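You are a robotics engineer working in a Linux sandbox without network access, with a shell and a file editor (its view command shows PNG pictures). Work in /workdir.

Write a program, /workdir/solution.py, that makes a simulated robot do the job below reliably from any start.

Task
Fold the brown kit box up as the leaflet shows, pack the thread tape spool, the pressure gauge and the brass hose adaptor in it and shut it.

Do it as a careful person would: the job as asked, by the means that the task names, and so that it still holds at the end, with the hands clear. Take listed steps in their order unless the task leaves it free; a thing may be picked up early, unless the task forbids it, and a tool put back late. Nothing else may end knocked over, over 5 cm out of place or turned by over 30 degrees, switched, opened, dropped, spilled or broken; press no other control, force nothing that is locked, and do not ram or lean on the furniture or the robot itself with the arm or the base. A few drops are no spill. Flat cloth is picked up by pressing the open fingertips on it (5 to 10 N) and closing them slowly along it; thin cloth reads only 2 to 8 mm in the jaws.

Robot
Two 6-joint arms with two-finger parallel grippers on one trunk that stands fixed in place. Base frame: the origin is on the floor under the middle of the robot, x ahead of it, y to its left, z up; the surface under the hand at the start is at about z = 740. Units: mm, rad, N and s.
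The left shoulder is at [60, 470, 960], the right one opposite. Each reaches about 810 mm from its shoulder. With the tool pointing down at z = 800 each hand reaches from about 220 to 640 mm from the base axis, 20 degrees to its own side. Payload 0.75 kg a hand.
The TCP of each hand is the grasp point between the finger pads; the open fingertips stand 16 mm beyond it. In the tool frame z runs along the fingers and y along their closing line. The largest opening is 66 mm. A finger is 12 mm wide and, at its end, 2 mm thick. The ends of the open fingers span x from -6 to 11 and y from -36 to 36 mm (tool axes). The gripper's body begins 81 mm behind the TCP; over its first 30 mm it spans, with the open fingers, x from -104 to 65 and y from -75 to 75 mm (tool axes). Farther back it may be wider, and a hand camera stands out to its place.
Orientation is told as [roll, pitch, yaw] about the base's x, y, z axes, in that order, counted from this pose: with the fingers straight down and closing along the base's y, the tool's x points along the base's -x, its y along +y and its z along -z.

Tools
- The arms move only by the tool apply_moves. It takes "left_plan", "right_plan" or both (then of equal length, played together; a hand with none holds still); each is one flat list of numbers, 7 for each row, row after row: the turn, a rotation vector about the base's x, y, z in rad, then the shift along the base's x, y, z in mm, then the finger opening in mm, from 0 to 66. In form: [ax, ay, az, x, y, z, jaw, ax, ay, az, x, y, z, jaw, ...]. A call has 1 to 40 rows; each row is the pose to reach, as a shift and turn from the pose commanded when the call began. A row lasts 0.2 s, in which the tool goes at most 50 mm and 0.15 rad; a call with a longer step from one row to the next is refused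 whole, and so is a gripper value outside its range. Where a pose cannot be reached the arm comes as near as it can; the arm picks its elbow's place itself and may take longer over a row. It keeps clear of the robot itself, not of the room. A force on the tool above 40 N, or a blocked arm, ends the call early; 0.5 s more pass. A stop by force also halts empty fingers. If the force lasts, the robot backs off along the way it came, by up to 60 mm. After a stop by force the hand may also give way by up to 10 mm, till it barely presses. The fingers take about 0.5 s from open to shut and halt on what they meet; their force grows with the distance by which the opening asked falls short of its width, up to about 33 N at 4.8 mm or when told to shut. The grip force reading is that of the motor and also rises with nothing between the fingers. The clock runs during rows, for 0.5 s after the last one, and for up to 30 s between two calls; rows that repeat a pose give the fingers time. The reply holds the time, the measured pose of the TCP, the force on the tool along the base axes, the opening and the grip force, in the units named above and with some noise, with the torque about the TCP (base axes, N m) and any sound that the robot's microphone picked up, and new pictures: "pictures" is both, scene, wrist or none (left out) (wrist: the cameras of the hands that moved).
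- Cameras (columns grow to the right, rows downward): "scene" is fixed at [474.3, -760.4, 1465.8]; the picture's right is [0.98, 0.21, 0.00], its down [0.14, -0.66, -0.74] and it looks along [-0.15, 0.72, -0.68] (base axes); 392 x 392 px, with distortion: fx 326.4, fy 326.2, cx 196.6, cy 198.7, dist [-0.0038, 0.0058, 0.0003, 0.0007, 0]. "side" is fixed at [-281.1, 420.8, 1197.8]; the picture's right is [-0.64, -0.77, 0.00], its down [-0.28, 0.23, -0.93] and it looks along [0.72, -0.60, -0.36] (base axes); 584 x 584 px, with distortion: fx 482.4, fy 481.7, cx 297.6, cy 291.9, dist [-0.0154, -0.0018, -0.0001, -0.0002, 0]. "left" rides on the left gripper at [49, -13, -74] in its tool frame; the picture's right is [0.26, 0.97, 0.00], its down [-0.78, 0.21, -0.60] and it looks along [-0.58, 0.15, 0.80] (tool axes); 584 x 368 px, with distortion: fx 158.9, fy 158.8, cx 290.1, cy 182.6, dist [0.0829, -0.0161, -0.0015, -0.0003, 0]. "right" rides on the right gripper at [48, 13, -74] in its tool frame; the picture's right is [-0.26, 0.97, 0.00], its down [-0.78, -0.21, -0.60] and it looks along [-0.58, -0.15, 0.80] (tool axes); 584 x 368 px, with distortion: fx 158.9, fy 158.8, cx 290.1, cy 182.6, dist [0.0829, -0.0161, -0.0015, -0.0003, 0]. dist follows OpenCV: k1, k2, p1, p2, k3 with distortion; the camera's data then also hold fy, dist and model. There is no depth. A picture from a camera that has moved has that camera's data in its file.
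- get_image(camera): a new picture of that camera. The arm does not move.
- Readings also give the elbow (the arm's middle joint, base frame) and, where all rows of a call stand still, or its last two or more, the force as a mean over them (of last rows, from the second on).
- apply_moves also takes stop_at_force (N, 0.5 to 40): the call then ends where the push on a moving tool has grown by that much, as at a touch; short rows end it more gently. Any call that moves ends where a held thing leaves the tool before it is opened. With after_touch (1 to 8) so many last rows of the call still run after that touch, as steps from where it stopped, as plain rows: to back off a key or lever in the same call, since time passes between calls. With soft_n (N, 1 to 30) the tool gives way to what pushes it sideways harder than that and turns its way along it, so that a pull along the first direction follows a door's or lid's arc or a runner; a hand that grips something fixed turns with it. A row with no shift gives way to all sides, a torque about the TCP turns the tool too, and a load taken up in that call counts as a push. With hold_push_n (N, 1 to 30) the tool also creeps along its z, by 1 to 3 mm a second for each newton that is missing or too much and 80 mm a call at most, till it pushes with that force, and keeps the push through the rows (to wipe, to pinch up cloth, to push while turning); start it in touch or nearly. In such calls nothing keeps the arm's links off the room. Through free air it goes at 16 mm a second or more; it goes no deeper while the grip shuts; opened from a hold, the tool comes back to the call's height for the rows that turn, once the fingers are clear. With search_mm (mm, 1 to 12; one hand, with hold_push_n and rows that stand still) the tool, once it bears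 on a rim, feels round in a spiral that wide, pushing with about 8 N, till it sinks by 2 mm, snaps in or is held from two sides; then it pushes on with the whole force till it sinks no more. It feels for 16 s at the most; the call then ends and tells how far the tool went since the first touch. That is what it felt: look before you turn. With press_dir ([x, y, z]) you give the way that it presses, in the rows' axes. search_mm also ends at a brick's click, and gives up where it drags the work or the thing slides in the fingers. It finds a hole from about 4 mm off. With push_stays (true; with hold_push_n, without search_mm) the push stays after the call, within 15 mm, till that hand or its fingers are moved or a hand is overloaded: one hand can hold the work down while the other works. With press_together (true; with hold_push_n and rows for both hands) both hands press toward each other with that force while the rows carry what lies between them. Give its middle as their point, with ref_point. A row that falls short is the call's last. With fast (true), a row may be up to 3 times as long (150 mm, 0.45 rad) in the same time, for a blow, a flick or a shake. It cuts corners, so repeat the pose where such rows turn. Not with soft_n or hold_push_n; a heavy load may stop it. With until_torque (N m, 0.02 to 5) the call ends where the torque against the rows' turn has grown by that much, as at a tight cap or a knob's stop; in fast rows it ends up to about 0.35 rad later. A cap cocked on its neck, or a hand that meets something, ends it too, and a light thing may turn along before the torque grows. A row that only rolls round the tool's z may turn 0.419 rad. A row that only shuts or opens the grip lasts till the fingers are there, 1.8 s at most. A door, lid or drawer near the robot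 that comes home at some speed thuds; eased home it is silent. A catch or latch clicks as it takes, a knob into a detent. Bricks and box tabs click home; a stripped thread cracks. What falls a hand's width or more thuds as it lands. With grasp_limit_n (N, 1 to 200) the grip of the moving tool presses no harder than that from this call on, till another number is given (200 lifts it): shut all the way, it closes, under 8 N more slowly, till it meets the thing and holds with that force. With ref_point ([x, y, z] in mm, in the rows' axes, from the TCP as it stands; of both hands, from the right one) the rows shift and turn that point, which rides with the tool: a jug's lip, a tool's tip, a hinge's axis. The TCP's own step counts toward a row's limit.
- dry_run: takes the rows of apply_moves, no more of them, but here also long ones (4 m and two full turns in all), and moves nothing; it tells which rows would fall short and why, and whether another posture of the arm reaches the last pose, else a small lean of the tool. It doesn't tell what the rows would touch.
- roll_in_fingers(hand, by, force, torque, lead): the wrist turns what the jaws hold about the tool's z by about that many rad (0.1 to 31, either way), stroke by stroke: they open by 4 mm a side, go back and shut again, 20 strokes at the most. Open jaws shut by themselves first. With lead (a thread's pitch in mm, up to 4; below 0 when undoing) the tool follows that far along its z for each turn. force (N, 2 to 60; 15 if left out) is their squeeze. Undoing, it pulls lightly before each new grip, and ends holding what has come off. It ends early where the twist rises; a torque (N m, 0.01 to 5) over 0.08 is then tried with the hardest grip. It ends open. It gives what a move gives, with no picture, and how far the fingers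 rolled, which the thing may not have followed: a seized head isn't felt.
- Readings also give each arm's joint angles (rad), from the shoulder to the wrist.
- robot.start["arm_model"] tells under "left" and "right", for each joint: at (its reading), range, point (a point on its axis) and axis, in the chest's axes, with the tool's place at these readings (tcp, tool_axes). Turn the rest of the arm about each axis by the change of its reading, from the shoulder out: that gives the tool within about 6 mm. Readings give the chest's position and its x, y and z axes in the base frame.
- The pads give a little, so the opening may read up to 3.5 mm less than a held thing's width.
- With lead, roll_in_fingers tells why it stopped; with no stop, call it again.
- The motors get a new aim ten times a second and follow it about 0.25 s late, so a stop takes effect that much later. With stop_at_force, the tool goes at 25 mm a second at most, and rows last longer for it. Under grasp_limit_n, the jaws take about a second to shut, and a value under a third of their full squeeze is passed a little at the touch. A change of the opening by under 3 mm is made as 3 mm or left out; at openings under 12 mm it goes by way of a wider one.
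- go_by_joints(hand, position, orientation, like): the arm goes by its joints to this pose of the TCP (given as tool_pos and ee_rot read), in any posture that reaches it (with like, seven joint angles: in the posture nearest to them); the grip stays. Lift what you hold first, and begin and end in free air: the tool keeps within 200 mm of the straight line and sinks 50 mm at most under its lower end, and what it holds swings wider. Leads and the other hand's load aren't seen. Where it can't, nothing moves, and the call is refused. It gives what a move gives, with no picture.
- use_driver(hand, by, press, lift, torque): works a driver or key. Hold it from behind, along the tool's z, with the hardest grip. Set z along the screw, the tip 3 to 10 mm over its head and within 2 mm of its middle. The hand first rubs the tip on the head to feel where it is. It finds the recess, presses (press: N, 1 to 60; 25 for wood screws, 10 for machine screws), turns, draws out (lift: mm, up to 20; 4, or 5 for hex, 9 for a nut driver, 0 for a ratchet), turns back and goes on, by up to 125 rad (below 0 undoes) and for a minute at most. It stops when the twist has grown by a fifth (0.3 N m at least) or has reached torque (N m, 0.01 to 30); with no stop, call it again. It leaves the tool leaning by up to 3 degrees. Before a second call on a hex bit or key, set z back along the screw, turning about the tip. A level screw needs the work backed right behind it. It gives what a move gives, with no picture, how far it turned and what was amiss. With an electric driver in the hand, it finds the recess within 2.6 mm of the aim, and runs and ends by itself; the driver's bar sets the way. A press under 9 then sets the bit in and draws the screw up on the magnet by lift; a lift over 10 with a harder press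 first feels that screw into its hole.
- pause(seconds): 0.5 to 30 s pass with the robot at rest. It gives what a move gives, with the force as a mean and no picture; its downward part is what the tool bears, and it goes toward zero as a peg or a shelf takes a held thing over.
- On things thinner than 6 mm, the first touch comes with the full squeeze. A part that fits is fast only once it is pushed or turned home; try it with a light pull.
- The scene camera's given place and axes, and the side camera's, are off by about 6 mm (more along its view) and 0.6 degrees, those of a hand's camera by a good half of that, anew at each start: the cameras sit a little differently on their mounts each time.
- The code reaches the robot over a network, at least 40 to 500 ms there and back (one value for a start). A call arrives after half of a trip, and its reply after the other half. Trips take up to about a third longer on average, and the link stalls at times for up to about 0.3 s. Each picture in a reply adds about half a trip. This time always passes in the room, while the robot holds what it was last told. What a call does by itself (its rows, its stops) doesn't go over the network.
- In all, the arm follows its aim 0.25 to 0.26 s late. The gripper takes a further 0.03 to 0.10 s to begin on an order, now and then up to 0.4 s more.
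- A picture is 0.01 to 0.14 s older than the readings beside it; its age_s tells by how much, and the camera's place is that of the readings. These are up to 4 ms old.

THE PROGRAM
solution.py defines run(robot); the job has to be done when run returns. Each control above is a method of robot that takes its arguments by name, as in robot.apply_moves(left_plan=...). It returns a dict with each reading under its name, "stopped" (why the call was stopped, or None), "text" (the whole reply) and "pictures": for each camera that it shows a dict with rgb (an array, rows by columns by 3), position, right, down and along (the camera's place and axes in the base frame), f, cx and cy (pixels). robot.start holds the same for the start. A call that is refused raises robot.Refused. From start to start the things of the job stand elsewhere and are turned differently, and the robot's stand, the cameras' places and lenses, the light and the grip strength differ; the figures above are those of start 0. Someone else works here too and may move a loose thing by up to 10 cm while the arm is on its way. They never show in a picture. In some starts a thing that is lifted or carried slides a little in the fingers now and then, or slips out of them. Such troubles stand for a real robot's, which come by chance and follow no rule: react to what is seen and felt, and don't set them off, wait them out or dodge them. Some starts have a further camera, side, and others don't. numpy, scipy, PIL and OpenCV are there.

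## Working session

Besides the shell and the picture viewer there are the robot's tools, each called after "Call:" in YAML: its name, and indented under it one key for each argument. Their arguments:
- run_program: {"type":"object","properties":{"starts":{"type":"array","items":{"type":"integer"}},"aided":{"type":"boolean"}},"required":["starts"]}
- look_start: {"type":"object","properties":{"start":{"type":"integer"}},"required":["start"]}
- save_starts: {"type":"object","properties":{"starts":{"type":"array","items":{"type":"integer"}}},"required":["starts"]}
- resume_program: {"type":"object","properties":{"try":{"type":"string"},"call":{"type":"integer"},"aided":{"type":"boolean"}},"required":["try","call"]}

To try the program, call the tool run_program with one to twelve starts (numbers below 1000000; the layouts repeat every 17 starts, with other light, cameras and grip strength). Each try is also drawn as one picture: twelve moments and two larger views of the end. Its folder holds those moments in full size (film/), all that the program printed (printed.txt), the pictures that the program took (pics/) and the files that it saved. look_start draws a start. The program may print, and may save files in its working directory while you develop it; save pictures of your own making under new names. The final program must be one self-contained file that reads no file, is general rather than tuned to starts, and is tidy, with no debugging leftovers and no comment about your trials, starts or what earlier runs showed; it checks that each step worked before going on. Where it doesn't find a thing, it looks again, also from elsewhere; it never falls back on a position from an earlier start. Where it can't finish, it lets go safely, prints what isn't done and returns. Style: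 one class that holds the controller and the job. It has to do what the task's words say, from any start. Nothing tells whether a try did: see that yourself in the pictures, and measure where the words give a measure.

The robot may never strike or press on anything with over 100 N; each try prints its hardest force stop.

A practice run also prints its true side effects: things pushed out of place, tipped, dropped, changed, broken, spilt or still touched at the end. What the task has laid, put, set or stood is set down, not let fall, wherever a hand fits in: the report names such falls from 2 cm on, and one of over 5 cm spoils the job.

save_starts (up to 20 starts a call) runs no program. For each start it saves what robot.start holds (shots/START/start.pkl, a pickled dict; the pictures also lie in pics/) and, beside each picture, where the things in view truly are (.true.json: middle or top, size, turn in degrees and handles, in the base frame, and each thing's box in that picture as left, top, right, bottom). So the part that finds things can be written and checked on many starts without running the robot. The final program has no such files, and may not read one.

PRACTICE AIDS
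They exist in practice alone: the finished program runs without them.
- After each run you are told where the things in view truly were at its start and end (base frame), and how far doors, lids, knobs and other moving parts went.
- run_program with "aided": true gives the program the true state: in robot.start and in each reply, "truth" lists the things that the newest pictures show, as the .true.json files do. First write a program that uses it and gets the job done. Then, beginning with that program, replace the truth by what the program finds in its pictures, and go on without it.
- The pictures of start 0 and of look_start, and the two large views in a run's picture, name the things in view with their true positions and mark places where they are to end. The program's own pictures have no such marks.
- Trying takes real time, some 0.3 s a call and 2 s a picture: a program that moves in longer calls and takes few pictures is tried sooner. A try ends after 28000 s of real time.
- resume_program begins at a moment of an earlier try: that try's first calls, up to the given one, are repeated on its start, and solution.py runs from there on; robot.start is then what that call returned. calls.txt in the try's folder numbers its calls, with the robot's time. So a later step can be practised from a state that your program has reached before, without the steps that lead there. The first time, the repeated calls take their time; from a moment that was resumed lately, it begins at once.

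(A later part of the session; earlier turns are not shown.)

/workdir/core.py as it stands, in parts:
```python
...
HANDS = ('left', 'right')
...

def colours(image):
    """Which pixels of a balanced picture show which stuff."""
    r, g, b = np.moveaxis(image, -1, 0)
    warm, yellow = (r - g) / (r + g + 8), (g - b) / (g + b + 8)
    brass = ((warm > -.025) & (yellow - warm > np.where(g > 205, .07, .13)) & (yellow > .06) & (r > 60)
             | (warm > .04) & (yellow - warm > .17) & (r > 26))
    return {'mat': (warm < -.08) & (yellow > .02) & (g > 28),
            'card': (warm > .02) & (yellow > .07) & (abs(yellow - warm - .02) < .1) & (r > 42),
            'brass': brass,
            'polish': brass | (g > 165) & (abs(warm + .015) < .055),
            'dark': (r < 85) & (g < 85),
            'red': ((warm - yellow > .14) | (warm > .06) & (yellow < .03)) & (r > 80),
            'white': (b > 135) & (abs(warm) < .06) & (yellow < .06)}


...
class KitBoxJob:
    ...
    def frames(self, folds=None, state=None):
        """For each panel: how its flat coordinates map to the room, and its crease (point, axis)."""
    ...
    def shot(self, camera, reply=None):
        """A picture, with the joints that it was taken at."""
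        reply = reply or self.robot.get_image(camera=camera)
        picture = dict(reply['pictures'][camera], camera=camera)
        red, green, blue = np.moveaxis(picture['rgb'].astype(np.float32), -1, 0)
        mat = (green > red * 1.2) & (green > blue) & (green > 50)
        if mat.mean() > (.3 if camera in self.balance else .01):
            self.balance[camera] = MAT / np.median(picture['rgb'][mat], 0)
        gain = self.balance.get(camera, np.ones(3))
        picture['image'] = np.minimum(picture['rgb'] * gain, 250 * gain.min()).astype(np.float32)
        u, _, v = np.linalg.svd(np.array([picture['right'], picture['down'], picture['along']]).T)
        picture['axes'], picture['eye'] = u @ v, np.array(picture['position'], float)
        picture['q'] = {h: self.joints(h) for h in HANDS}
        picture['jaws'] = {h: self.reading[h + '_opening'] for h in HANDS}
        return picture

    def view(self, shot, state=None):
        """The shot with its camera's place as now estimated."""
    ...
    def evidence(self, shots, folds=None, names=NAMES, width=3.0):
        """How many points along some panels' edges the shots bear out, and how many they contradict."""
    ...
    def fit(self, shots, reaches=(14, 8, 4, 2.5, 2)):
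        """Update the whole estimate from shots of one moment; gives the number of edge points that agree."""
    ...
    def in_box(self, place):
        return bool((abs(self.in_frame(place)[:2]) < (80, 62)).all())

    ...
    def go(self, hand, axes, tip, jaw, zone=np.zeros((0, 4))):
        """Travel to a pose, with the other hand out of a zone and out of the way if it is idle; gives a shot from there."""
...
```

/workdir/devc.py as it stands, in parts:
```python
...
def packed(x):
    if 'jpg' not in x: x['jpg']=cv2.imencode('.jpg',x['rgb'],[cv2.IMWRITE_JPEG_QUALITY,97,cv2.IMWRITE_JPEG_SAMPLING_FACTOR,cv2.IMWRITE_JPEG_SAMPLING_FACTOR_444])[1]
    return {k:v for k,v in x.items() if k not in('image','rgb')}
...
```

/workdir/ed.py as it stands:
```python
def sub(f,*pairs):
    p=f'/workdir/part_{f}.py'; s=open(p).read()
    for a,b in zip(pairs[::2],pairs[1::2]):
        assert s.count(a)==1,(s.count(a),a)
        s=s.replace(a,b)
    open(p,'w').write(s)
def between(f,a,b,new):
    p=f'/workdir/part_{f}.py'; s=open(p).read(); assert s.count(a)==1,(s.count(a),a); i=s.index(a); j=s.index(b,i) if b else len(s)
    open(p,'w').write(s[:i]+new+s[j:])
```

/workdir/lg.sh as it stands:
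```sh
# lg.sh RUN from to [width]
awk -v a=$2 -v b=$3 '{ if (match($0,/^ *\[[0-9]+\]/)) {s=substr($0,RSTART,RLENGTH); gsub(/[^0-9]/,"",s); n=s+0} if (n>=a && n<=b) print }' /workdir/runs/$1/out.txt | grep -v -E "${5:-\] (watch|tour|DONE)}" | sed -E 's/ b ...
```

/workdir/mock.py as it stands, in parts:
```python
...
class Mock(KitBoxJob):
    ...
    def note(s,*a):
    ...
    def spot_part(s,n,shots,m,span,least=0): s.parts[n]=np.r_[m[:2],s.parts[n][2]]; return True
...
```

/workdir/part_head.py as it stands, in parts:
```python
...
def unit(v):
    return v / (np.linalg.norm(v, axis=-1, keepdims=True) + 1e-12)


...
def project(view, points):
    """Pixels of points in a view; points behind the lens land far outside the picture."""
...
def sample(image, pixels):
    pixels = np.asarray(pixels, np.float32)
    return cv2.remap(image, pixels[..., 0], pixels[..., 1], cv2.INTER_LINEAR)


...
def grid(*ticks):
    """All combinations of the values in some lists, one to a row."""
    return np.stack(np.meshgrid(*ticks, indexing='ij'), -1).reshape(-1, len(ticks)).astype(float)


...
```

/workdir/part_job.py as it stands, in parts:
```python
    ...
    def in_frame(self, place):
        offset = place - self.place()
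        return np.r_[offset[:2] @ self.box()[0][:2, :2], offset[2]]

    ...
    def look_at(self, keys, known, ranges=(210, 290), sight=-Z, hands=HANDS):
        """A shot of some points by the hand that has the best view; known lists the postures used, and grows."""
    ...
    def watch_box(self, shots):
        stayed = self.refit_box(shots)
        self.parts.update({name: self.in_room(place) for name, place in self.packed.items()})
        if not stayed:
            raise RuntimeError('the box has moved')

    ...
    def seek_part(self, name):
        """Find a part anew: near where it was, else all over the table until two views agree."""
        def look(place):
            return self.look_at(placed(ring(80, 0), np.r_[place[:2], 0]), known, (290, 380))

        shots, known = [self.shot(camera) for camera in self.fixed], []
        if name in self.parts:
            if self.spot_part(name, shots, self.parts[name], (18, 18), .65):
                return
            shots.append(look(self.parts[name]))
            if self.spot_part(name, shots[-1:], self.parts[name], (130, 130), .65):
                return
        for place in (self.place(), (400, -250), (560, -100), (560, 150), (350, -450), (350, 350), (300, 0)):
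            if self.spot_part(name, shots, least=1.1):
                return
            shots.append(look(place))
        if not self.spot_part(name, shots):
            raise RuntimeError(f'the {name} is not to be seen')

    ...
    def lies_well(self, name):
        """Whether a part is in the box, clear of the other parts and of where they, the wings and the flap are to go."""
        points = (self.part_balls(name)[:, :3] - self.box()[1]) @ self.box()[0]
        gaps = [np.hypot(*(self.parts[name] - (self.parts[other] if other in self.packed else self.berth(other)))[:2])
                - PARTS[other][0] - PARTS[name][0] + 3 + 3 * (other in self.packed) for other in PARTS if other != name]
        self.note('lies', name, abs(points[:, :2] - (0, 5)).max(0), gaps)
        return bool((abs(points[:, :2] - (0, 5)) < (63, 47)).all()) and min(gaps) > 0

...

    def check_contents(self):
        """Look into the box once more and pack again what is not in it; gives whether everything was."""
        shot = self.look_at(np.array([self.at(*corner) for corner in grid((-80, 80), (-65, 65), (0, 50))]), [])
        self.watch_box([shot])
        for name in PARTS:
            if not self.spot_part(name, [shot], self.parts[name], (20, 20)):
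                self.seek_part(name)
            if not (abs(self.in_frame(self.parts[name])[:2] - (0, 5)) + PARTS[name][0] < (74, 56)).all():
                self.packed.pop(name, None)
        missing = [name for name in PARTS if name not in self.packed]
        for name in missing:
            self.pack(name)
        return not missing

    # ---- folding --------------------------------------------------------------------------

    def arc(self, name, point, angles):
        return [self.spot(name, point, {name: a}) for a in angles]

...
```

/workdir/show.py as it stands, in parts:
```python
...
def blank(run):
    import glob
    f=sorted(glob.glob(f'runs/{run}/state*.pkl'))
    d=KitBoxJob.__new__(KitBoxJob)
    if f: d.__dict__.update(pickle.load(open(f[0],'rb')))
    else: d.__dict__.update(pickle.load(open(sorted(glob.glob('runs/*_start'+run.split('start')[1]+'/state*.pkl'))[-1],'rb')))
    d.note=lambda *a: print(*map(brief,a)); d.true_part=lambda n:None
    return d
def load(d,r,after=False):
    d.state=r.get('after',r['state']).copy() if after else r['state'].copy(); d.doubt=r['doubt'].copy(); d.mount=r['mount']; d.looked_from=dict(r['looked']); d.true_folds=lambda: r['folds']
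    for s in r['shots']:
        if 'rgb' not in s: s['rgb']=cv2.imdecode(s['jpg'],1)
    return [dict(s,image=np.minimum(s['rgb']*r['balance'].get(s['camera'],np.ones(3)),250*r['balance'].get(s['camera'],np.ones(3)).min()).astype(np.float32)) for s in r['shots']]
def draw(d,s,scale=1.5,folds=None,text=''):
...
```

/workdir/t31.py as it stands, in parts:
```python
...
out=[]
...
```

View /workdir/v/a.png

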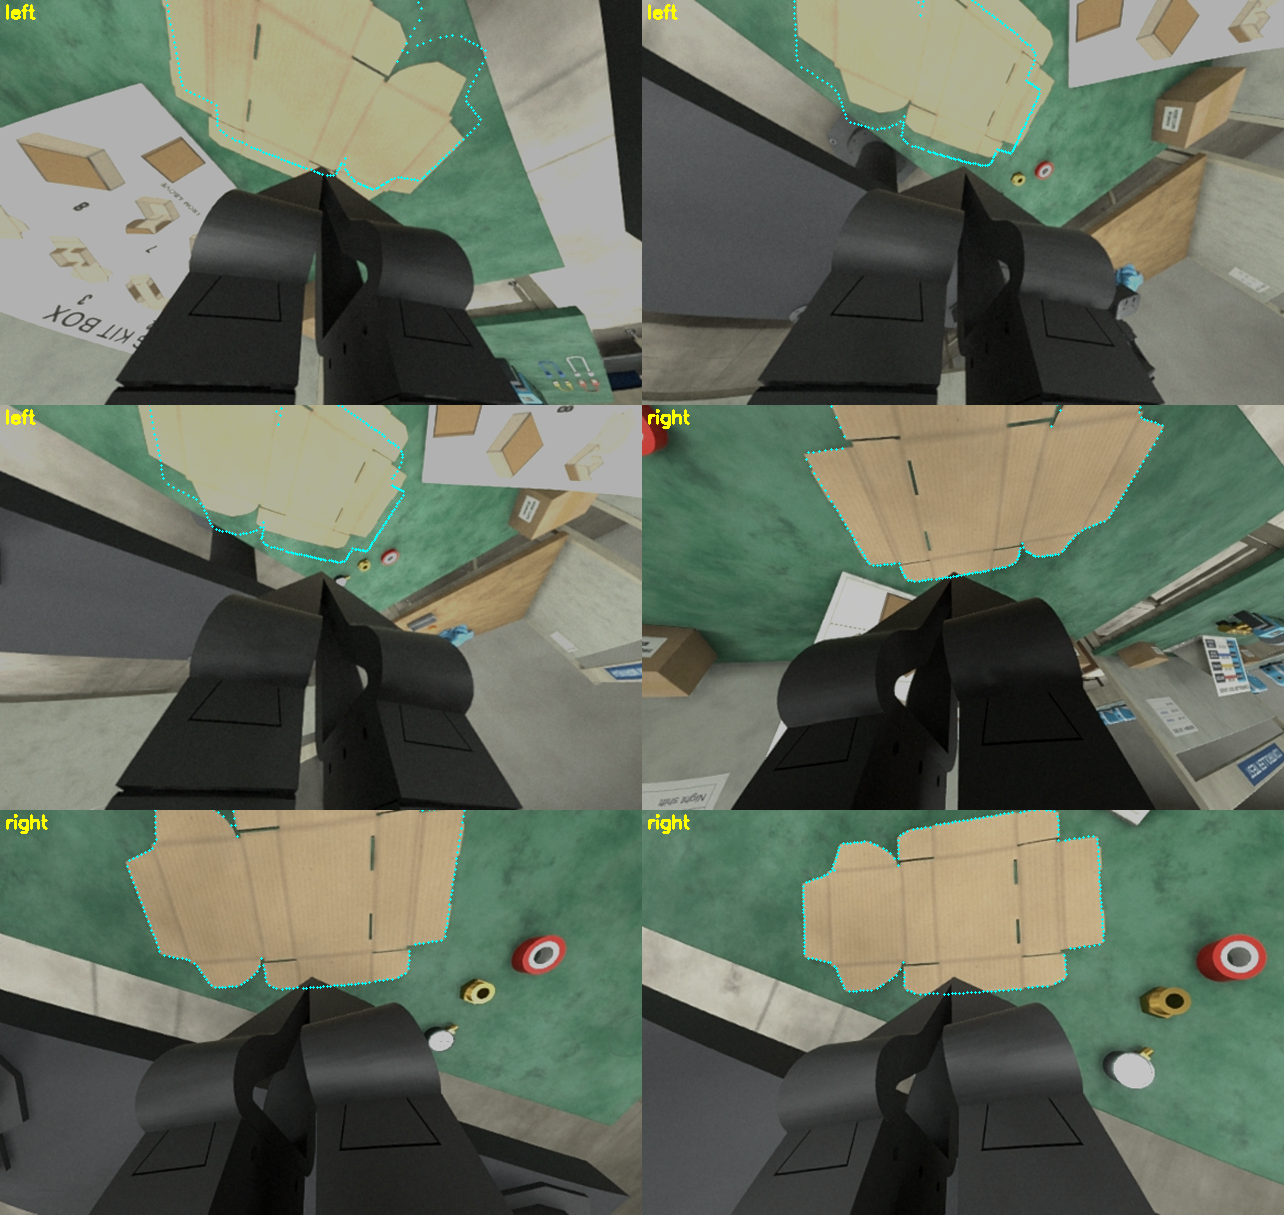

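```bash
cd /workdir; cat > t34.py <<'E'
from show import *
import glob
def stats(run,verbose=False):
    recs=pickle.load(open(f'runs/{run}/fits.pkl','rb')); d=blank(run); seen=set(); out={}
    for r in recs:
        if r['kind']!='fit' or 'after' not in r: continue
        for s in load(d,r,True):
            key=(s['camera'],s['n'])
            if key in seen: continue
            seen.add(key)
            v=d.view(s); fr=d.frames()
            pts=np.array([d.at(x,y,1.4) for x in (-50,-20,20,50) for y in (-30,0,30,150,180)])
            px=project(v,pts); ok=(px[:,0]>0)&(px[:,0]<s['rgb'].shape[1])&(px[:,1]>0)&(px[:,1]<(150 if s['camera'] in HANDS else 999))
            rgb=s['rgb'].astype(np.float32); red,green,blue=np.moveaxis(rgb,-1,0); mat=(green>red*1.2)&(green>blue)&(green>50)
            if ok.sum()<4: continue
            c=np.median(sample(rgb,px[ok][None])[0],0)
            out.setdefault(s['camera'],[]).append((s['n'],*c,*np.median(rgb[mat],0),mat.mean(),(red>250).mean(),rgb.mean()))
    return out
if __name__=='__main__':
    o=stats(sys.argv[1])
    for k in sys.argv[2:]:
        print(k); np.set_printoptions(precision=2,threshold=100000); print(np.array(o[k])[::2])
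E
python3 t34.py 068_start48 left | head -70
```

```text
left
[[  7.   253.98 253.69 215.33 138.   201.   166.     0.21   0.27 165.8 ]
 [  9.   254.16 254.31 210.97 128.   186.   152.     0.1    0.2  149.82]
 [ 21.   253.8  252.57 202.44 120.   176.   144.     0.11   0.13 137.91]
 [ 33.   254.15 254.45 219.28 141.   205.   169.     0.2    0.39 176.53]
 [ 35.   254.02 254.14 210.1  131.   191.   157.     0.1    0.16 147.88]
 [ 47.   253.82 253.93 219.3  130.   191.   156.     0.11   0.16 147.73]
 [ 59.   254.3  254.3  213.72 137.   200.   165.     0.2    0.39 174.75]
 [ 61.   253.52 253.62 209.05 130.   190.   156.     0.1    0.16 147.21]
 [ 73.   254.4  254.42 215.21 127.   186.   152.     0.11   0.15 144.66]
 [ 85.   253.9  253.85 204.64 131.   192.   158.     0.2    0.37 170.7 ]
 [ 87.   253.76 253.04 203.   126.   183.   150.     0.1    0.15 142.95]
 [ 99.   253.65 253.39 203.66 121.   177.   145.     0.11   0.13 138.82]
 [111.   254.31 254.32 234.53 151.   219.   181.     0.2    0.45 183.54]
 [113.   253.95 243.15 192.89 118.   173.   142.     0.1    0.14 136.09]
 [147.   253.27 233.91 185.61 116.   171.   140.     0.37   0.11 135.54]
 [151.   252.94 249.23 198.48 123.   178.   147.     0.16   0.21 134.24]
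 [175.   253.61 245.94 193.5  134.   194.   160.     0.26   0.25 154.38]
 [191.   254.21 253.31 201.19 126.   188.   152.     0.3    0.3  158.18]
 [207.   253.96 236.98 188.66 115.   167.   137.     0.2    0.09 117.58]
 [223.   249.48 225.38 175.82 108.   157.   129.     0.1    0.12 111.62]
 [239.   253.59 230.7  183.53 122.   179.   147.     0.19   0.15 135.67]
 [241.   252.49 250.43 201.07 130.   189.   155.     0.31   0.13 140.65]
 [258.   254.31 248.81 196.73 142.   210.   171.     0.23   0.26 162.38]
 [298.   252.23 236.98 185.56 118.   173.   142.     0.25   0.08 121.49]
 [317.   253.93 252.94 208.01 132.   194.   159.     0.25   0.11 134.62]
 [333.   252.61 233.91 182.91 125.   181.   149.     0.16   0.11 126.29]
 [356.   231.92 201.95 156.61 124.   182.   149.     0.12   0.15 129.21]
 [377.   245.94 216.3  168.61 123.   179.   147.     0.12   0.15 127.97]
 [397.   251.75 240.64 188.63 136.   199.   163.     0.13   0.17 138.38]
 [409.   182.12 155.9  121.61 128.   190.   156.     0.49   0.07 128.4 ]
 [422.   254.48 240.88 190.35 127.   191.   155.     0.39   0.08 127.38]
 [435.   253.24 245.11 195.22 113.   169.   137.     0.22   0.11 124.92]
 [464.   251.91 230.08 178.56 129.   191.   155.     0.08   0.23 141.3 ]
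 [487.   239.48 208.83 157.88 104.   159.   128.     0.29   0.11 120.76]
 [499.   203.24 176.24 135.72 122.   181.   148.     0.43   0.08 124.02]
 [508.   253.12 248.11 192.59 124.   184.   150.     0.13   0.12 120.76]
 [550.    98.14  89.64  61.47 112.   162.   135.     0.45   0.07 117.31]]
```

```bash
cd /workdir; ls shots | tr '\n' ' '; cat > t35.py <<'E'
from show import *
import glob
rows=[]
for f in sorted(glob.glob('runs/06[4-9]_start*/fits.pkl')):
    run=f.split('/')[1]
    st=sorted(glob.glob(f'runs/{run}/state*.pkl'))
    if not st: continue
    b=pickle.load(open(st[0],'rb'))['balance']
    print(run,' '.join(f"{k[:2]} "+'/'.join(f'{x:.0f}' for x in MAT/v) for k,v in b.items()))
E
python3 t35.py
```

```text
0 1 10 11 12 13 14 15 16 2 3 4 5 6 7 8 9 064_start17 le 100/146/121 ri 121/168/142 sc 104/148/120 si 104/146/113
064_start18 le 75/110/88 ri 98/135/111 sc 77/111/89 si 87/123/98
064_start19 le 89/129/97 ri 107/152/114 sc 91/137/103 si 97/138/104
064_start23 le 80/105/80 ri 117/159/122 sc 100/139/106 si 93/129/96
064_start25 le 80/117/90 ri 79/113/87 sc 82/119/93 si 73/108/84
064_start26 le 79/119/94 ri 87/129/104 sc 85/124/97 si 83/121/97
064_start30 le 80/120/96 ri 101/138/104 sc 84/122/94 si 79/121/95
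064_start31 le 121/163/129 ri 98/140/113 sc 91/121/94 si 103/144/111
064_start33 le 88/123/97 ri 84/124/102 sc 86/121/92 si 92/131/105
065_start19 le 81/119/89 ri 110/153/117 sc 91/137/103 si 97/138/103
066_start26 le 93/136/109 ri 95/138/113 sc 85/124/97 si 84/122/98
067_start34 le 84/113/87 ri 101/143/109 sc 84/119/94 si 100/137/105
067_start36 le 111/152/110 ri 116/159/116 sc 105/147/111 si 92/133/101
067_start37 le 64/96/78 ri 103/147/122 sc 97/131/110 si 87/130/108
067_start38 le 103/150/122 ri 116/168/144 sc 101/148/119 si 83/123/99
067_start40 le 73/103/81 ri 87/125/98 sc 80/113/86 si 131/187/147
067_start41 le 88/128/99 ri 64/103/86 sc 92/134/105 si 90/134/110
067_start43 le 106/155/128 ri 106/153/125 sc 90/128/99 si 78/116/96
067_start44 le 87/134/108 ri 121/163/134 sc 90/129/102 si 109/151/118
067_start45 le 95/138/107 ri 115/165/133 sc 106/150/119 si 105/148/118
068_start45 le 71/101/79 ri 105/149/121 sc 112/158/126 si 105/148/118
068_start46 le 87/125/94 ri 85/125/96 sc 94/137/107 si 93/142/109
068_start47 le 63/94/74 ri 100/150/126 sc 89/134/111 si 94/138/112
068_start48 le 126/186/153 ri 113/161/129 sc 82/122/97 si 88/127/101
068_start49 le 89/126/102 ri 92/131/105 sc 81/112/89 si 85/125/102
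068_start50 le 76/112/85 ri 116/165/128 sc 95/134/103 si 124/179/140
068_start51 le 82/123/101 ri 85/128/108 sc 82/124/107 si 85/134/110
068_start52 le 95/141/116 ri 92/135/111 sc 76/122/104 si 81/126/105
068_start53 le 94/132/100 ri 98/137/102 sc 98/139/103
068_start54 le 91/131/101 ri 127/171/138 sc 109/156/120 si 117/162/124
068_start55 le 78/111/90 ri 109/152/125 sc 97/137/111 si 94/136/108
```

```bash
cd /workdir; cat t31.py; echo ------; cat t32.py; cat ed.py; cat t30.py
```

```text
from show import *
import core_old, glob
def go(d,name,sh,a):
    mid=np.array(a[0]) if len(a)>0 else np.array((450,0)); span=a[1] if len(a)>1 else (280,640)
    p,_=d.find_part(name,sh,mid,span,6); return d.find_part(name,sh,p,(8,8),2)
out=[]
for run in sorted(x.split('/')[1] for r in sys.argv[2:] for x in glob.glob(f'runs/{r}*')):
    try: recs=pickle.load(open(f'runs/{run}/fits.pkl','rb')); d=blank(run)
    except Exception as e: continue
    o=core_old.KitBoxJob.__new__(core_old.KitBoxJob); seen=set()
    for r in recs:
        if r['kind']!='part': continue
        name=r['args'][0]; t=r['true'].get(N[name])
        if not t: continue
        key=(name,len(r['shots']),r['shots'][0]['camera'],tuple(np.round(t['centre'],-1)),tuple(np.round(r['shots'][0]['eye'],-1)))
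        if key in seen: continue
        seen.add(key); sh=load(d,r); d.edges=r['edges']; o.__dict__.update(d.__dict__)
        tc=np.array(t['centre'][:2])-(8*np.array([np.cos(np.radians(t['yaw']-90)),np.sin(np.radians(t['yaw']-90))]) if name=='gauge' else 0)
        (p,s),(q,u)=go(o,name,sh,r['args'][1:]),go(d,name,sh,r['args'][1:])
        out.append((run,r['n'],name,len(sh),sh[0]['camera'],np.hypot(*(p[:2]-tc)),s,np.hypot(*(q[:2]-tc)),u,np.isnan(p[2]),np.isnan(q[2])))
    del recs
pickle.dump(out,open(sys.argv[1],'wb'))
------
import pickle,numpy as np
o=pickle.load(open('p062.pkl','rb'))+pickle.load(open('p064.pkl','rb'))
for name in('adaptor','gauge','spool'):
  for kind,f in (('hand',lambda r:r[3]==1 and r[4] in('left','right')),('fixed',lambda r:r[3]<=2 and r[4] not in('left','right')),('many',lambda r:r[3]>2)):
    R=[r for r in o if r[2]==name and f(r)]
    for lab,i in (('old',5),('new',7)):
        good=[r[i+1] for r in R if r[i]<15]; bad=[r[i+1] for r in R if r[i]>=15]
        print(name,kind,lab,len(good),'err %.1f'%np.mean([r[i] for r in R if r[i]<15]),'good',np.percentile(good,[0,5,25,50]).round(2),'bad',np.sort(bad)[::-1][:8].round(2),'nan',sum(r[9+(i==7)] for r in R))
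for r in o:
    if (r[7]>=15 and r[8]>.5) or (r[7]<15 and r[8]<.58 and r[3]==1): print(r[0],r[1],r[2],r[3],r[4],np.round(r[5:9],2))
def sub(f,*pairs):
    p=f'/workdir/part_{f}.py'; s=open(p).read()
    for a,b in zip(pairs[::2],pairs[1::2]):
        assert s.count(a)==1,(s.count(a),a)
        s=s.replace(a,b)
    open(p,'w').write(s)
def between(f,a,b,new):
    p=f'/workdir/part_{f}.py'; s=open(p).read(); assert s.count(a)==1,(s.count(a),a); i=s.index(a); j=s.index(b,i) if b else len(s)
    open(p,'w').write(s[:i]+new+s[j:])
from show import *
ims=[];ims2=[]
for run,n in eval(sys.argv[1]):
    recs=pickle.load(open(f'runs/{run}/fits.pkl','rb')); d=blank(run)
    r=[r for r in recs if r['kind']=='part' and r['n']==n][0]; s=load(d,r)[0]; v=d.view(s); t=r['true'][N[r['args'][0]]]['centre']
    c=project(v,np.array(t,float)).astype(int); im=np.clip(s['image'],0,255).astype(np.uint8); st=colours(s['image'])
    m=np.zeros_like(im)
    for k,col in (('mat',(0,120,0)),('card',(150,90,40)),('red',(255,0,0)),('white',(255,255,255)),('polish',(255,255,0))): m[st[k]]=col
    cr=lambda a: cv2.resize(cv2.getRectSubPix(a,(110,110),(float(c[0]),float(c[1]))),None,fx=3,fy=3,interpolation=cv2.INTER_NEAREST)
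    ims.append(cr(im)); ims2.append(cr(m))
tools.sheet(ims+ims2,len(ims))
```

```bash
cd /workdir; cp core.py core_old.py; python3 - <<'E'
from ed import *
sub('head','''def colours(image):''','''def balanced(rgb, gain):
    """A picture with its colours scaled by a gain; burnt-out card gets back its red and green, burnt-out white stays white."""
    r, g, b = np.moveaxis(rgb * gain, -1, 0)
    burnt = rgb > 246
    green = np.maximum(g, 1.28 * b * burnt[..., 1])
    card = burnt[..., 0] & (b < .93 * r) & (b < 170) & (b > .66 * g)
    rest = np.maximum(np.minimum(rgb * gain, 250 * gain.min()), 190 * burnt.all(-1, keepdims=True))
    return np.where(card[..., None], np.stack([np.maximum(r, 1.13 * green), green, b], -1), rest).astype(np.float32)


def colours(image):''')
sub('vision','''        gain = self.balance.get(camera, np.ones(3))
        picture['image'] = np.minimum(picture['rgb'] * gain, 250 * gain.min()).astype(np.float32)
''','''        picture['image'] = balanced(picture['rgb'], self.balance.get(camera, np.ones(3)))
''')
s=open('show.py').read()
s=s.replace("image=np.minimum(s['rgb']*r['balance'].get(s['camera'],np.ones(3)),250*r['balance'].get(s['camera'],np.ones(3)).min()).astype(np.float32))","image=(old_balanced if old else balanced)(s['rgb'],r['balance'].get(s['camera'],np.ones(3))))").replace("def load(d,r,after=False):","def old_balanced(rgb,g): return np.minimum(rgb*g,250*g.min()).astype(np.float32)\ndef load(d,r,after=False,old=False):")
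open('show.py','w').write(s)
s=open('t31.py').read()
s=s.replace("go(o,name,sh,r['args'][1:])","go(o,name,load(d,r,old=True),r['args'][1:])")
open('t31.py','w').write(s)
E
sh build.sh
(python3 t31.py p062.pkl 068_start48 068_start54 068_start50 064_start17 064_start31 > /dev/null &
python3 t31.py p064.pkl 067_start36 067_start38 067_start40 067_start44 067_start45 068_start55 >/dev/null; wait); python3 t32.py
cat > t36.py <<'E'
from show import *
for run in sys.argv[1:]:
    recs=pickle.load(open(f'runs/{run}/fits.pkl','rb')); d=blank(run); seen=set(); out={}
    for r in recs:
        if r['kind']!='fit' or 'after' not in r or r['shots'][0]['camera'] not in HANDS: continue
        key=(r['shots'][0]['camera'],r['shots'][0]['n'])
        if key in seen: continue
        seen.add(key); row=[]
        for old in (True,False):
            sh=load(d,r,False,old)[:1]; n=d.fit(sh,(30,18,10,5,2.5,2) if r['n']<120 else (14,8,4,2.5,2)); row+=[n,*d.evidence(sh)]
        out.setdefault(key[0],[]).append(row)
    for k,v in out.items(): v=np.array(v); print(run,k,len(v),v.mean(0),'bad',(v[:,2]>.3*v[:,1]).sum(),(v[:,5]>.3*v[:,4]).sum())
E
python3 t36.py 068_start48 068_start54 067_start38
```

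```text
adaptor hand old 99 err 5.5 good [0.16 0.47 0.82 0.85] bad [0.62 0.  ] nan 0
adaptor hand new 99 err 5.4 good [0.4  0.66 0.74 0.83] bad [0.62 0.  ] nan 0
adaptor fixed old 6 err 9.1 good [0.85 0.93 1.24 1.47] bad [0.81 0.81 0.8 ] nan 0
adaptor fixed new 6 err 8.0 good [0.85 0.93 1.23 1.45] bad [0.81 0.81 0.8 ] nan 0
adaptor many old 9 err 3.6 good [3.71 4.13 5.53 5.78] bad [4.6  3.93] nan 0
adaptor many new 11 err 4.7 good [3.52 3.56 4.84 5.74] bad [] nan 0
gauge hand old 93 err 4.5 good [0.49 0.8  0.85 0.86] bad [0.35 0.06 0.03] nan 8
gauge hand new 93 err 4.4 good [0.49 0.8  0.85 0.87] bad [0.35 0.06 0.03] nan 8
gauge fixed old 5 err 6.2 good [0.33 0.39 0.62 1.71] bad [0.2  0.08] nan 4
gauge fixed new 5 err 6.1 good [0.33 0.39 0.62 1.7 ] bad [0.2  0.08] nan 4
gauge many old 11 err 4.0 good [2.74 3.14 4.46 4.74] bad [] nan 0
gauge many new 11 err 4.0 good [2.74 3.14 4.47 4.74] bad [] nan 0
spool hand old 84 err 4.4 good [0.45 0.7  0.85 0.9 ] bad [0.17] nan 0
spool hand new 84 err 4.3 good [0.57 0.79 0.85 0.9 ] bad [0.17] nan 0
spool fixed old 9 err 2.9 good [1.5  1.57 1.69 1.75] bad [] nan 0
spool fixed new 9 err 2.9 good [1.5  1.57 1.69 1.75] bad [] nan 0
spool many old 11 err 3.7 good [4.02 4.54 5.6  6.49] bad [] nan 0
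spool many new 11 err 3.7 good [4.02 4.54 5.61 6.49] bad [] nan 0
068_start50 408 adaptor 1 right [4.88 0.33 0.99 0.45]
068_start50 410 adaptor 2 scene [18.1   0.81 18.1   0.81]
068_start50 456 adaptor 1 right [6.03 0.43 5.8  0.55]
068_start50 458 adaptor 2 scene [26.4  0.8 26.4  0.8]
068_start50 484 adaptor 1 right [5.73 0.34 4.74 0.4 ]
068_start50 486 adaptor 2 scene [18.14  0.81 18.14  0.81]
068_start54 36 adaptor 1 left [16.95  0.62 16.95  0.62]
068_start54 369 gauge 1 left [4.04 0.49 4.04 0.49]
067_start38 610 spool 1 right [1.56 0.45 2.45 0.57]
068_start48 left 75 [ 64.2  52.9  41.3 169.7 134.6   8. ] bad 41 9
068_start48 right 85 [167.3 127.8  10.8 167.4 127.8  10.8] bad 9 9
068_start54 left 74 [119.9 101.2  18.5 119.8 101.4  18.5] bad 19 19
068_start54 right 42 [119.1  94.7  13.3 130.  103.3  13.4] bad 8 7
067_start38 left 91 [115.3  98.   11.9 115.2  98.1  12. ] bad 17 17
067_start38 right 39 [ 61.6  40.9  12.4 110.3  79.4   9.5] bad 14 5
```

```bash
cd /workdir; python3 t30.py "[('068_start50',408),('068_start50',456),('068_start50',484),('068_start54',36),('068_start54',369)]"; sh lg.sh 068_start50 395 520 200 | head -60
```

```text
[396] search 1.2 1.2 (0 1.6 0)
[396] lies spool (58.3 30.4) [21.2 36.9]
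== state 396 pack the spool t 1094.2 cpu 92
[396] team 0.1 right [1 None]
[396] team 0.1 right [1 None]
[398] part gauge (525.7 -382.1 2.8) 0.9 1 (515 -375 -3.5)
[399] part gauge (525.2 -384.1 2.7) 0.8 1 (515 -375 -3.5)
[401] gripped r tip (82.5 -318.2 3.2) miss (-0.3 -0.4 0.4) F (-3.7 -1.4 3.5) jaw 41.3 (0.4 -0.3 0.3) {top:[83.1 70.7] inner:[96 105.4] front ear-:[89.6 82.3]}
[401] carry 35 8 72.8 96.3
[405] put r tip (42.2 -10.2 10.7) miss (0.2 -0.2 5.3) F (-6.2 -6 8.9) jaw 41.3 (0.3 -0.3 0.3) {top:[83.1 70.6] inner:[96 105.5] front ear-:[89.6 82.3]}
[407] part gauge (451.2 -82 3.1) 0.8 1 (445 -81 -3.1)
[407] lies gauge (49.5 27.5) [18.7 35]
== state 407 pack the gauge t 1126 cpu 93
[408] part adaptor (415.7 -44.8 0) 0.4 1 (415 -40 -3.6)
[410] part adaptor (399.7 -30.4 0) 0.8 2 (415 -40 -3.6)
[410] part spool (374.9 -85.9 0) 0.9 1 (375 -86 -2.7)
[410] part gauge (450.6 -79.4 3) 0.9 1 (445 -81 -3.1)
[410] team 0.8 right [1 None]
[410] team 0.8 right [1 None]
[411] part adaptor (412.3 -39.7 0) 0.9 1 (415 -40 -3.6)
[412] part adaptor (415.2 -43.3 0) 0.9 1 (415 -40 -3.6)
[414] gripped r tip (6.4 30.2 0.3) miss (-0.1 -1.1 -0.6) F (-0.4 -0.4 3.9) jaw 35.8 (0.2 -0.4 0.3) {top:[83.1 70.7] inner:[96 105.4] front ear-:[89.6 82.2]}
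[414] aside adaptor right 2 (415.2 -43.3 0) (501 -381.3 742.3)
[414] carry 36 7.8 72.8 74.9
[418] put r tip (56.2 -314.2 -3.6) miss (-3.1 -1.5 -4.5) F (-3.9 -0.7 3.8) jaw 35.8 (0.2 -0.4 0.3) {top:[83.1 70.7] inner:[96 105.4] front ear-:[89.6 82.2]}
[420] part adaptor (494.6 -382.8 0) 0.9 1 (495 -378 -4.3)
[420] team 0.1 right [1 None]
[422] part adaptor (489 -382.8 0) 0.8 1 (495 -378 -4.3)
[423] part adaptor (487 -383.9 0) 0.8 1 (495 -378 -4.3)
[425] gripped r tip (45.8 -315.2 -2.8) miss (-0.8 -1.4 -1.5) F (-2.8 0.5 3.9) jaw 35.8 (0.3 -0.4 0.3) {top:[83.1 70.8] inner:[96 105.4] front ear-:[89.6 82.2]}
[425] carry 35 7.8 72.7 95
[429] put r tip (8 29.1 3.9) miss (0 -0.9 -1.5) F (3.4 4.1 5.8) jaw 35.8 (0.2 -0.5 0.3) {top:[83.1 70.8] inner:[96 105.4] front ear-:[89.6 82.3]}
[431] part adaptor (419.3 -38 0) 0.7 1 (416 -32 -3.5)
[431] lies adaptor (20.5 42.8) [25.7 19]
[431] AGAIN check the contents
[432] part adaptor (416.7 -32.9 0) 1 1 (416 -32 -3.5)
[432] part spool (375 -88.7 0) 1 1 (374 -88 -2.8)
[432] part gauge (451.8 -82.5 -3.1) 0.9 1 (445 -81 -3.1)
[432] team 0.8 right [1 None]
[432] team 0.8 right [1 None]
[433] part adaptor (416.7 -30 0) 0.9 1 (416 -32 -3.5)
[434] part adaptor (416.5 -28.7 0) 0.8 1 (416 -32 -3.5)
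[436] gripped r tip (7.5 48.8 7.8) miss (-0.1 1.7 2.7) F (-2.2 -2.6 6) jaw 30.1 (2.1 -3.5 2.3) {top:[83.1 70.8] inner:[96 105.4] front ear-:[89.6 82.4]}
[436] aside adaptor right 2.3 (416.5 -28.7 0) (560.4 -359.3 746.5)
[436] carry 36 7.9 72.7 101.4
[440] put r tip (119.3 -295.1 3.4) miss (-1.5 1 -1.7) F (0.7 0.2 5.3) jaw 30.1 (2.1 -3.5 2.3) {top:[83.1 70.8] inner:[96 105.4] front ear-:[89.6 82.4]}
[442] part adaptor (555.3 -361.5 0) 0.8 1 (555 -359 -4.2)
[442] team 0.1 right [0 None]
[444] part adaptor (556.4 -359.8 0) 0.8 1 (555 -359 -4.2)
[445] part adaptor (557.3 -358.6 0) 0.8 1 (555 -359 -4.2)
[447] gripped r tip (116.7 -295.3 0.3) miss (-0.5 0.7 -0.1) F (1.1 -1.1 5.9) jaw 35.8 (2 -3.2 2.2) {top:[83.1 70.8] inner:[96 105.2] front ear-:[89.6 82.3]}
[447] carry 35 7.8 72.7 95.1
[451] search 1.1 1.2 (-3.1 3.1 -0)
[453] put r tip (8.6 29 4.7) miss (0.6 -1 -0.7) F (3.4 2.9 7.3) jaw 35.8 (2 -3.3 2.2) {top:[83.1 70.5] inner:[96 105.3] front ear-:[89.6 82.3]}
[455] part adaptor (421.3 -45.6 0) 0.6 1 (419 -48 -3.6)
[455] lies adaptor (22 34.8) [21.9 11.4]
[455] AGAIN check the contents
[456] part adaptor (419.1 -53.8 0) 0.4 1 (419 -48 -3.6)
[458] part adaptor (421.7 -22.5 0) 0.8 2 (419 -48 -3.6)
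[458] part spool (371.9 -90.4 0) 1 1 (372 -85 -2.8)
```

View /workdir/v/a.png

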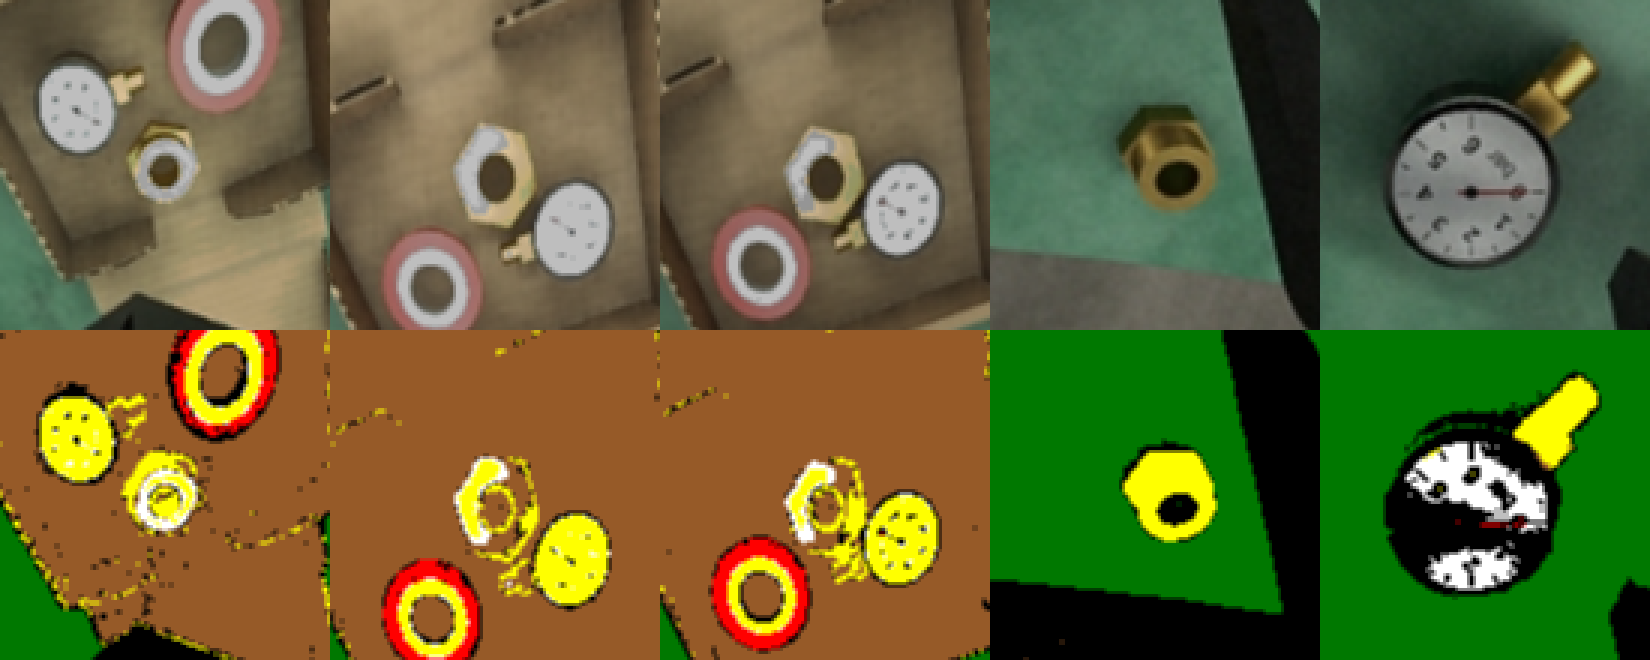

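```bash
cd /workdir; python3 - <<'E'
from ed import *
between('job','''    def check_contents(self):''','''        missing = [name''','''    def check_contents(self):
        """Look into the box once more, from several sides against glare, and pack again what is not in it.

        Gives whether everything was.
        """
        unseen, known = list(PARTS), []
        for sight in ((0, .25, -1), (.35, .1, -1), (-.35, .1, -1)):
            if unseen:
                corners = np.array([self.at(*corner) for corner in grid((-80, 80), (-65, 65), (0, 50))])
                shot = self.look_at(corners, known, sight=unit(self.box()[0] @ sight))
                self.watch_box([shot])
                unseen = [name for name in unseen if not self.spot_part(name, [shot], self.parts[name], (20, 20))]
        for name in PARTS:
            if name in unseen:
                self.seek_part(name)
            if not (abs(self.in_frame(self.parts[name])[:2] - (0, 8)) + PARTS[name][0] < (75, 62)).all():
                self.packed.pop(name, None)
''')
sub('job','''        self.note('lies', name, abs(points[:, :2] - (0, 5)).max(0), gaps)
        return bool((abs(points[:, :2] - (0, 5)) < (63, 47)).all()) and min(gaps) > 0''','''        self.note('lies', name, abs(points[:, :2] - (0, 7)).max(0), gaps)
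        return bool((abs(points[:, :2] - (0, 7)) < (63, 49)).all()) and min(gaps) > 0''',
'''            if self.spot_part(name, shots, self.parts[name], (18, 18), .65):
                return
''','''            if not self.in_box(self.parts[name]) and self.spot_part(name, shots, self.parts[name], (18, 18), .65):
                return
''')
E
sh lg.sh 068_start53 205 330 230 '\] (watch|tour|DONE|carry|search|angle|rest )'
```

```text
[210] at edge l tip (-5.9 266 2.4) miss (-1 -2 0.1) F (-6.7 19.5 10.5) jaw 31.9 (3.4 8.5 0.4) {}
[211] lifted l tip (-11.8 238 32.6) miss (-6.9 -17 4.2) F (-0.2 0.9 -4) jaw 30.1 (3.4 8.5 0.4) {flap:[9.1 0]}
[212] rests flap 9.1 9.1
   [214] ! right hand out of reach, approached as far as the arm can: row 10 (row 10: the arm would meet the robot's body; short by 9 mm and 0.017 rad)
While trying to fold the flap: a move ended early (out of reach, approached as far as the arm can: row 10 (row 10: the arm would meet the robot's body; short by 9 mm and 0.017 rad)).
[224] part adaptor (424 -214.9 0) 1.5 2 (422 -228 -2.5)
[226] part spool (270.4 -294.7 0) 0.9 2 (266 -309 -0.6)
[228] part gauge (521.1 -204.7 3.1) 0.9 2 (513 -219 -2.8)
[229] measure flap 10 39 9 9.2
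[229] inspected flap l tip (19.4 217.1 198) miss (1.7 0 0.7) F (-3.6 6.1 -1) jaw 0 (5.9 8.2 0.4) {}
[229] team 4.6 left [28 1697]
[229] place (396.9 -59.8 0.2) [4.3 []] 180
[233] measure flap 8 37.9 37.9 9.2
[235] at edge l tip (-3.6 264.8 2.7) miss (1.3 -3.3 0.3) F (-5.9 19.3 11.7) jaw 31.9 (3.8 7.7 0.3) {}
[236] lifted l tip (-4.6 244.9 27.3) miss (0.3 -10.1 -1.1) F (1.7 2.3 -7.8) jaw 30.4 (3.8 7.7 0.3) {flap:[59 9.2]}
[237] rests flap 4.7 27.4
[239] at edge l tip (-8.5 250.8 5.1) miss (-3.6 -17.3 2.7) F (-2.4 6.6 0.8) jaw 30.4 (3.1 8.1 0.3) {flap:[39.1 4.7]}
[240] rests flap 0.8 27.2
[242] at edge l tip (-8.2 247.1 6.3) miss (-3.3 -21 4) F (-2.6 7.6 1.9) jaw 30.4 (3.6 7.3 0.5) {flap:[45.2 0.8]}
[243] rests flap 1.1 27.8
[245] AGAIN fold the flap
[245] team 5 left [16 1625]
[245] place (393.8 -57.1 0.2) [4.7 []] 123
[251] measure flap 16 18.9 18.9 27.7
[253] pressed l tip (-9.1 225.7 36.2) miss (-5 -3.8 2.9) F (-5.9 8.6 2.4) jaw 30.4 (5.3 6.7 0.9) {flap:[97.5 57]}
[255] dwelt l tip (-8.9 216.3 33.8) miss (-4.8 -4.4 0.8) F (-5 7.6 3.8) jaw 30.4 (5.3 6.7 0.9) {flap:[114.2 57]}
[260] measure flap 60 31 22.5 60.1
[260] inspected flap r tip (-32.3 138.1 191.5) miss (-0.9 0.7 0.4) F (-1.5 -1.3 -4.5) jaw 0 (4 9.7 1) {flap:[60.1 59.3]}
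== state 260 fold the flap t 784.1 cpu 89
[260] team 1.6 left [6 2357]
[266] at edge l tip (103.5 186.2 -0.8) miss (-1.9 1 -2.3) F (11.8 4.9 -1.4) jaw 31.6 (3.3 9 1) {}
[267] lifted l tip (59.2 168.9 21.4) miss (-33.2 -16.4 -6.4) F (5.6 -7.6 -3.9) jaw 30.1 (3.3 9 1) {}
[268] rests wing+ 1.1 0.1
[270] at edge l tip (102.9 185.3 -0.6) miss (-2.5 0.1 -2.1) F (15.9 6 0.4) jaw 31.9 (3.9 9.4 1) {}
[271] lifted l tip (59.4 169.2 20.9) miss (-33 -16 -6.9) F (6.5 -7 -3.7) jaw 30.1 (3.9 9.4 1) {}
[272] rests wing+ 1.1 0.1
[274] at edge l tip (102.4 185.7 -0) miss (-3 0.5 -1.6) F (13.6 11 -1) jaw 32.5 (3.7 10.5 0.9) {}
[275] lifted l tip (58.8 169.7 21.1) miss (-33.6 -15.5 -6.6) F (5.5 -7.6 -2.8) jaw 30.1 (5.7 11.5 0.9) {}
[276] rests wing+ 1.2 0.1
[278] AGAIN fold the wing+
[278] team 1.8 left [27 2357]
[284] at edge l tip (103.2 196.6 -0.1) miss (-2.3 1.8 -2.5) F (10.3 6.9 -0.2) jaw 31.6 (4.6 8.2 0.1) {}
[285] lifted l tip (59.4 176.7 22.1) miss (-33.2 -18.2 -6.5) F (6.4 -8.4 -3.5) jaw 30.1 (3.6 7.2 0.1) {}
[286] rests wing+ 0.3 0.1
[288] at edge l tip (102.6 196.5 0.3) miss (-2.9 1.6 -2) F (7.6 12.4 0) jaw 31.9 (5.3 7.4 0.1) {}
[289] lifted l tip (59.8 177 22.3) miss (-32.8 -17.9 -6.3) F (7.3 -8.2 -3.1) jaw 30.1 (3.3 7.4 1.1) {}
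[290] rests wing+ 1.6 0.7
[292] at edge l tip (102.1 190.9 4.6) miss (-3.4 -3.9 2.2) F (9 13 2.2) jaw 32.2 (6.4 8.6 1) {wing+:[5.2 1.6]}
   [293] stopped stopped in row 4 (right hand): the force on the tool passed its limit at 40 N (the readings are from after the stop) (hand on the other arm); the commanded pose is now the measured one [0.4, -0.3, 0.1] [0, -0.1, 2
While trying to fold the wing+: a move ended early (stopped in row 4 (right hand): the force on the tool passed its limit at 40 N (the readings are from after the stop) (hand on the other arm); the commanded pose is now the measur
[303] part adaptor (423.8 -215.3 0) 1.5 2 (422 -228 -2.5)
[305] part spool (270.7 -295.3 0) 0.9 2 (266 -309 -0.6)
[307] part gauge (522.4 -205.6 3) 0.9 2 (513 -219 -2.8)
[308] measure wing+ 0 26 14 0.5
[308] inspected wing+ l tip (-52.9 191.1 174) miss (0.2 -1.1 -4.6) F (-0.5 6.2 0.2) jaw 0 (3.5 6.9 0.7) {wing+:[0.5 -1.1]}
[308] team 4.1 left [19 2660]
[308] place (378.5 -74.1 0.2) [3.8 [(440.5 -43.1 0.2)]] 26
[308] shift right (378.5 -74.1 0.2) (440.5 -43.1 0.2)
[312] team 2.5 left [25 962]
[319] at edge l tip (104 186 0.5) miss (-1.5 0.8 -1.8) F (15.6 1.1 4.1) jaw 31.3 (3.4 8.5 0.6) {}
[320] lifted l tip (59.9 168.7 17) miss (-32.7 -16.4 -11.6) F (6.2 -6.3 -4.9) jaw 30.1 (3.4 8.5 0.6) {wing+:[6.2 -0.9]}
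[321] rests wing+ 6.2 6.2
[323] at edge l tip (102.4 184 0.9) miss (-3.2 -1.1 -1.4) F (13.3 4.5 1.4) jaw 31.6 (3.5 8.4 0.4) {}
[324] lifted l tip (84.5 181.8 25.1) miss (-8.2 -3.3 -3.4) F (9.9 -3 -1.3) jaw 30.7 (3.5 8.4 0.4) {wing+:[56 6.2]}
[325] rests wing+ 25.4 27.8
[327] pressed l tip (34.8 193.7 20.2) miss (-1.5 -1.4 -2.4) F (-4 2.7 4.7) jaw 30.1 (5.5 8.5 0.6) {inner:[97.6 101.3] wing+:[159.2 96]}
[329] dwelt l tip (34.7 193.7 19.9) miss (-1.7 -1.4 -2.7) F (-1.7 2.3 4.2) jaw 29.8 (5.5 8.5 0.6) {}
```

```bash
cd /workdir; cat > t37.py <<'E'
import glob,re,sys,collections
import numpy as np
rows=[]
for f in sorted(x for r in sys.argv[1:] for x in glob.glob(f'runs/{r}_start*/out.txt')):
    k=0; cur=None
    for l in open(f):
        m=re.match(r'\[(\d+)\] (team|at edge|lifted|rests)(.*)',l)
        if not m: continue
        if m[2]=='team': k=0
        elif m[2]=='at edge':
            v=[float(x) for x in re.findall(r'-?\d+\.?\d*',m[3].split(' box')[0])]; cur=dict(run=f.split('/')[1],n=int(m[1]),hand=m[3][1],tip=v[:3],miss=v[3:6],F=v[6:9],jaw=v[9],k=k,lifted=None); k+=1
        elif m[2]=='lifted' and cur:
            v=[float(x) for x in re.findall(r'-?\d+\.?\d*',m[3].split(' box')[0])]; cur['lifted']=v
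        elif m[2]=='rests' and cur:
            w=m[3].split(); cur.update(name=w[0],est=float(w[1]),true=float(w[2]) if w[2]!='None' else np.nan); rows.append(cur); cur=None
if __name__=='__main__':
  for name in('side','wing','flap','front'):
    for k in range(3):
        R=[r for r in rows if r['name'].startswith(name) and r['k']==k]
        print(name,k,len(R),'ok',sum(r['true']>=(12 if name!='front' else 7) for r in R),'nohold',sum(r['lifted'] is None for r in R))
  print([(r['run'],r['n'],r['name'],r['est'],r['true']) for r in rows if abs(r['est']-r['true'])>8])
E
python3 t37.py 064 067 068; python3 show.py 068_start53 "[237,240,243,251]" 2 1.2
```

```text
side 0 22 ok 9 nohold 0
side 1 14 ok 12 nohold 0
side 2 3 ok 3 nohold 0
wing 0 31 ok 6 nohold 2
wing 1 24 ok 14 nohold 1
wing 2 10 ok 3 nohold 0
flap 0 12 ok 11 nohold 0
flap 1 1 ok 1 nohold 1
flap 2 1 ok 1 nohold 1
front 0 11 ok 2 nohold 0
front 1 6 ok 4 nohold 0
front 2 2 ok 1 nohold 0
[('068_start53', 235, 'flap', 4.7, 27.4), ('068_start53', 239, 'flap', 0.8, 27.2), ('068_start53', 242, 'flap', 1.1, 27.8), ('068_start54', 169, 'side+', 20.0, 34.8), ('068_start54', 463, 'wing-', 11.4, 21.6)]
```

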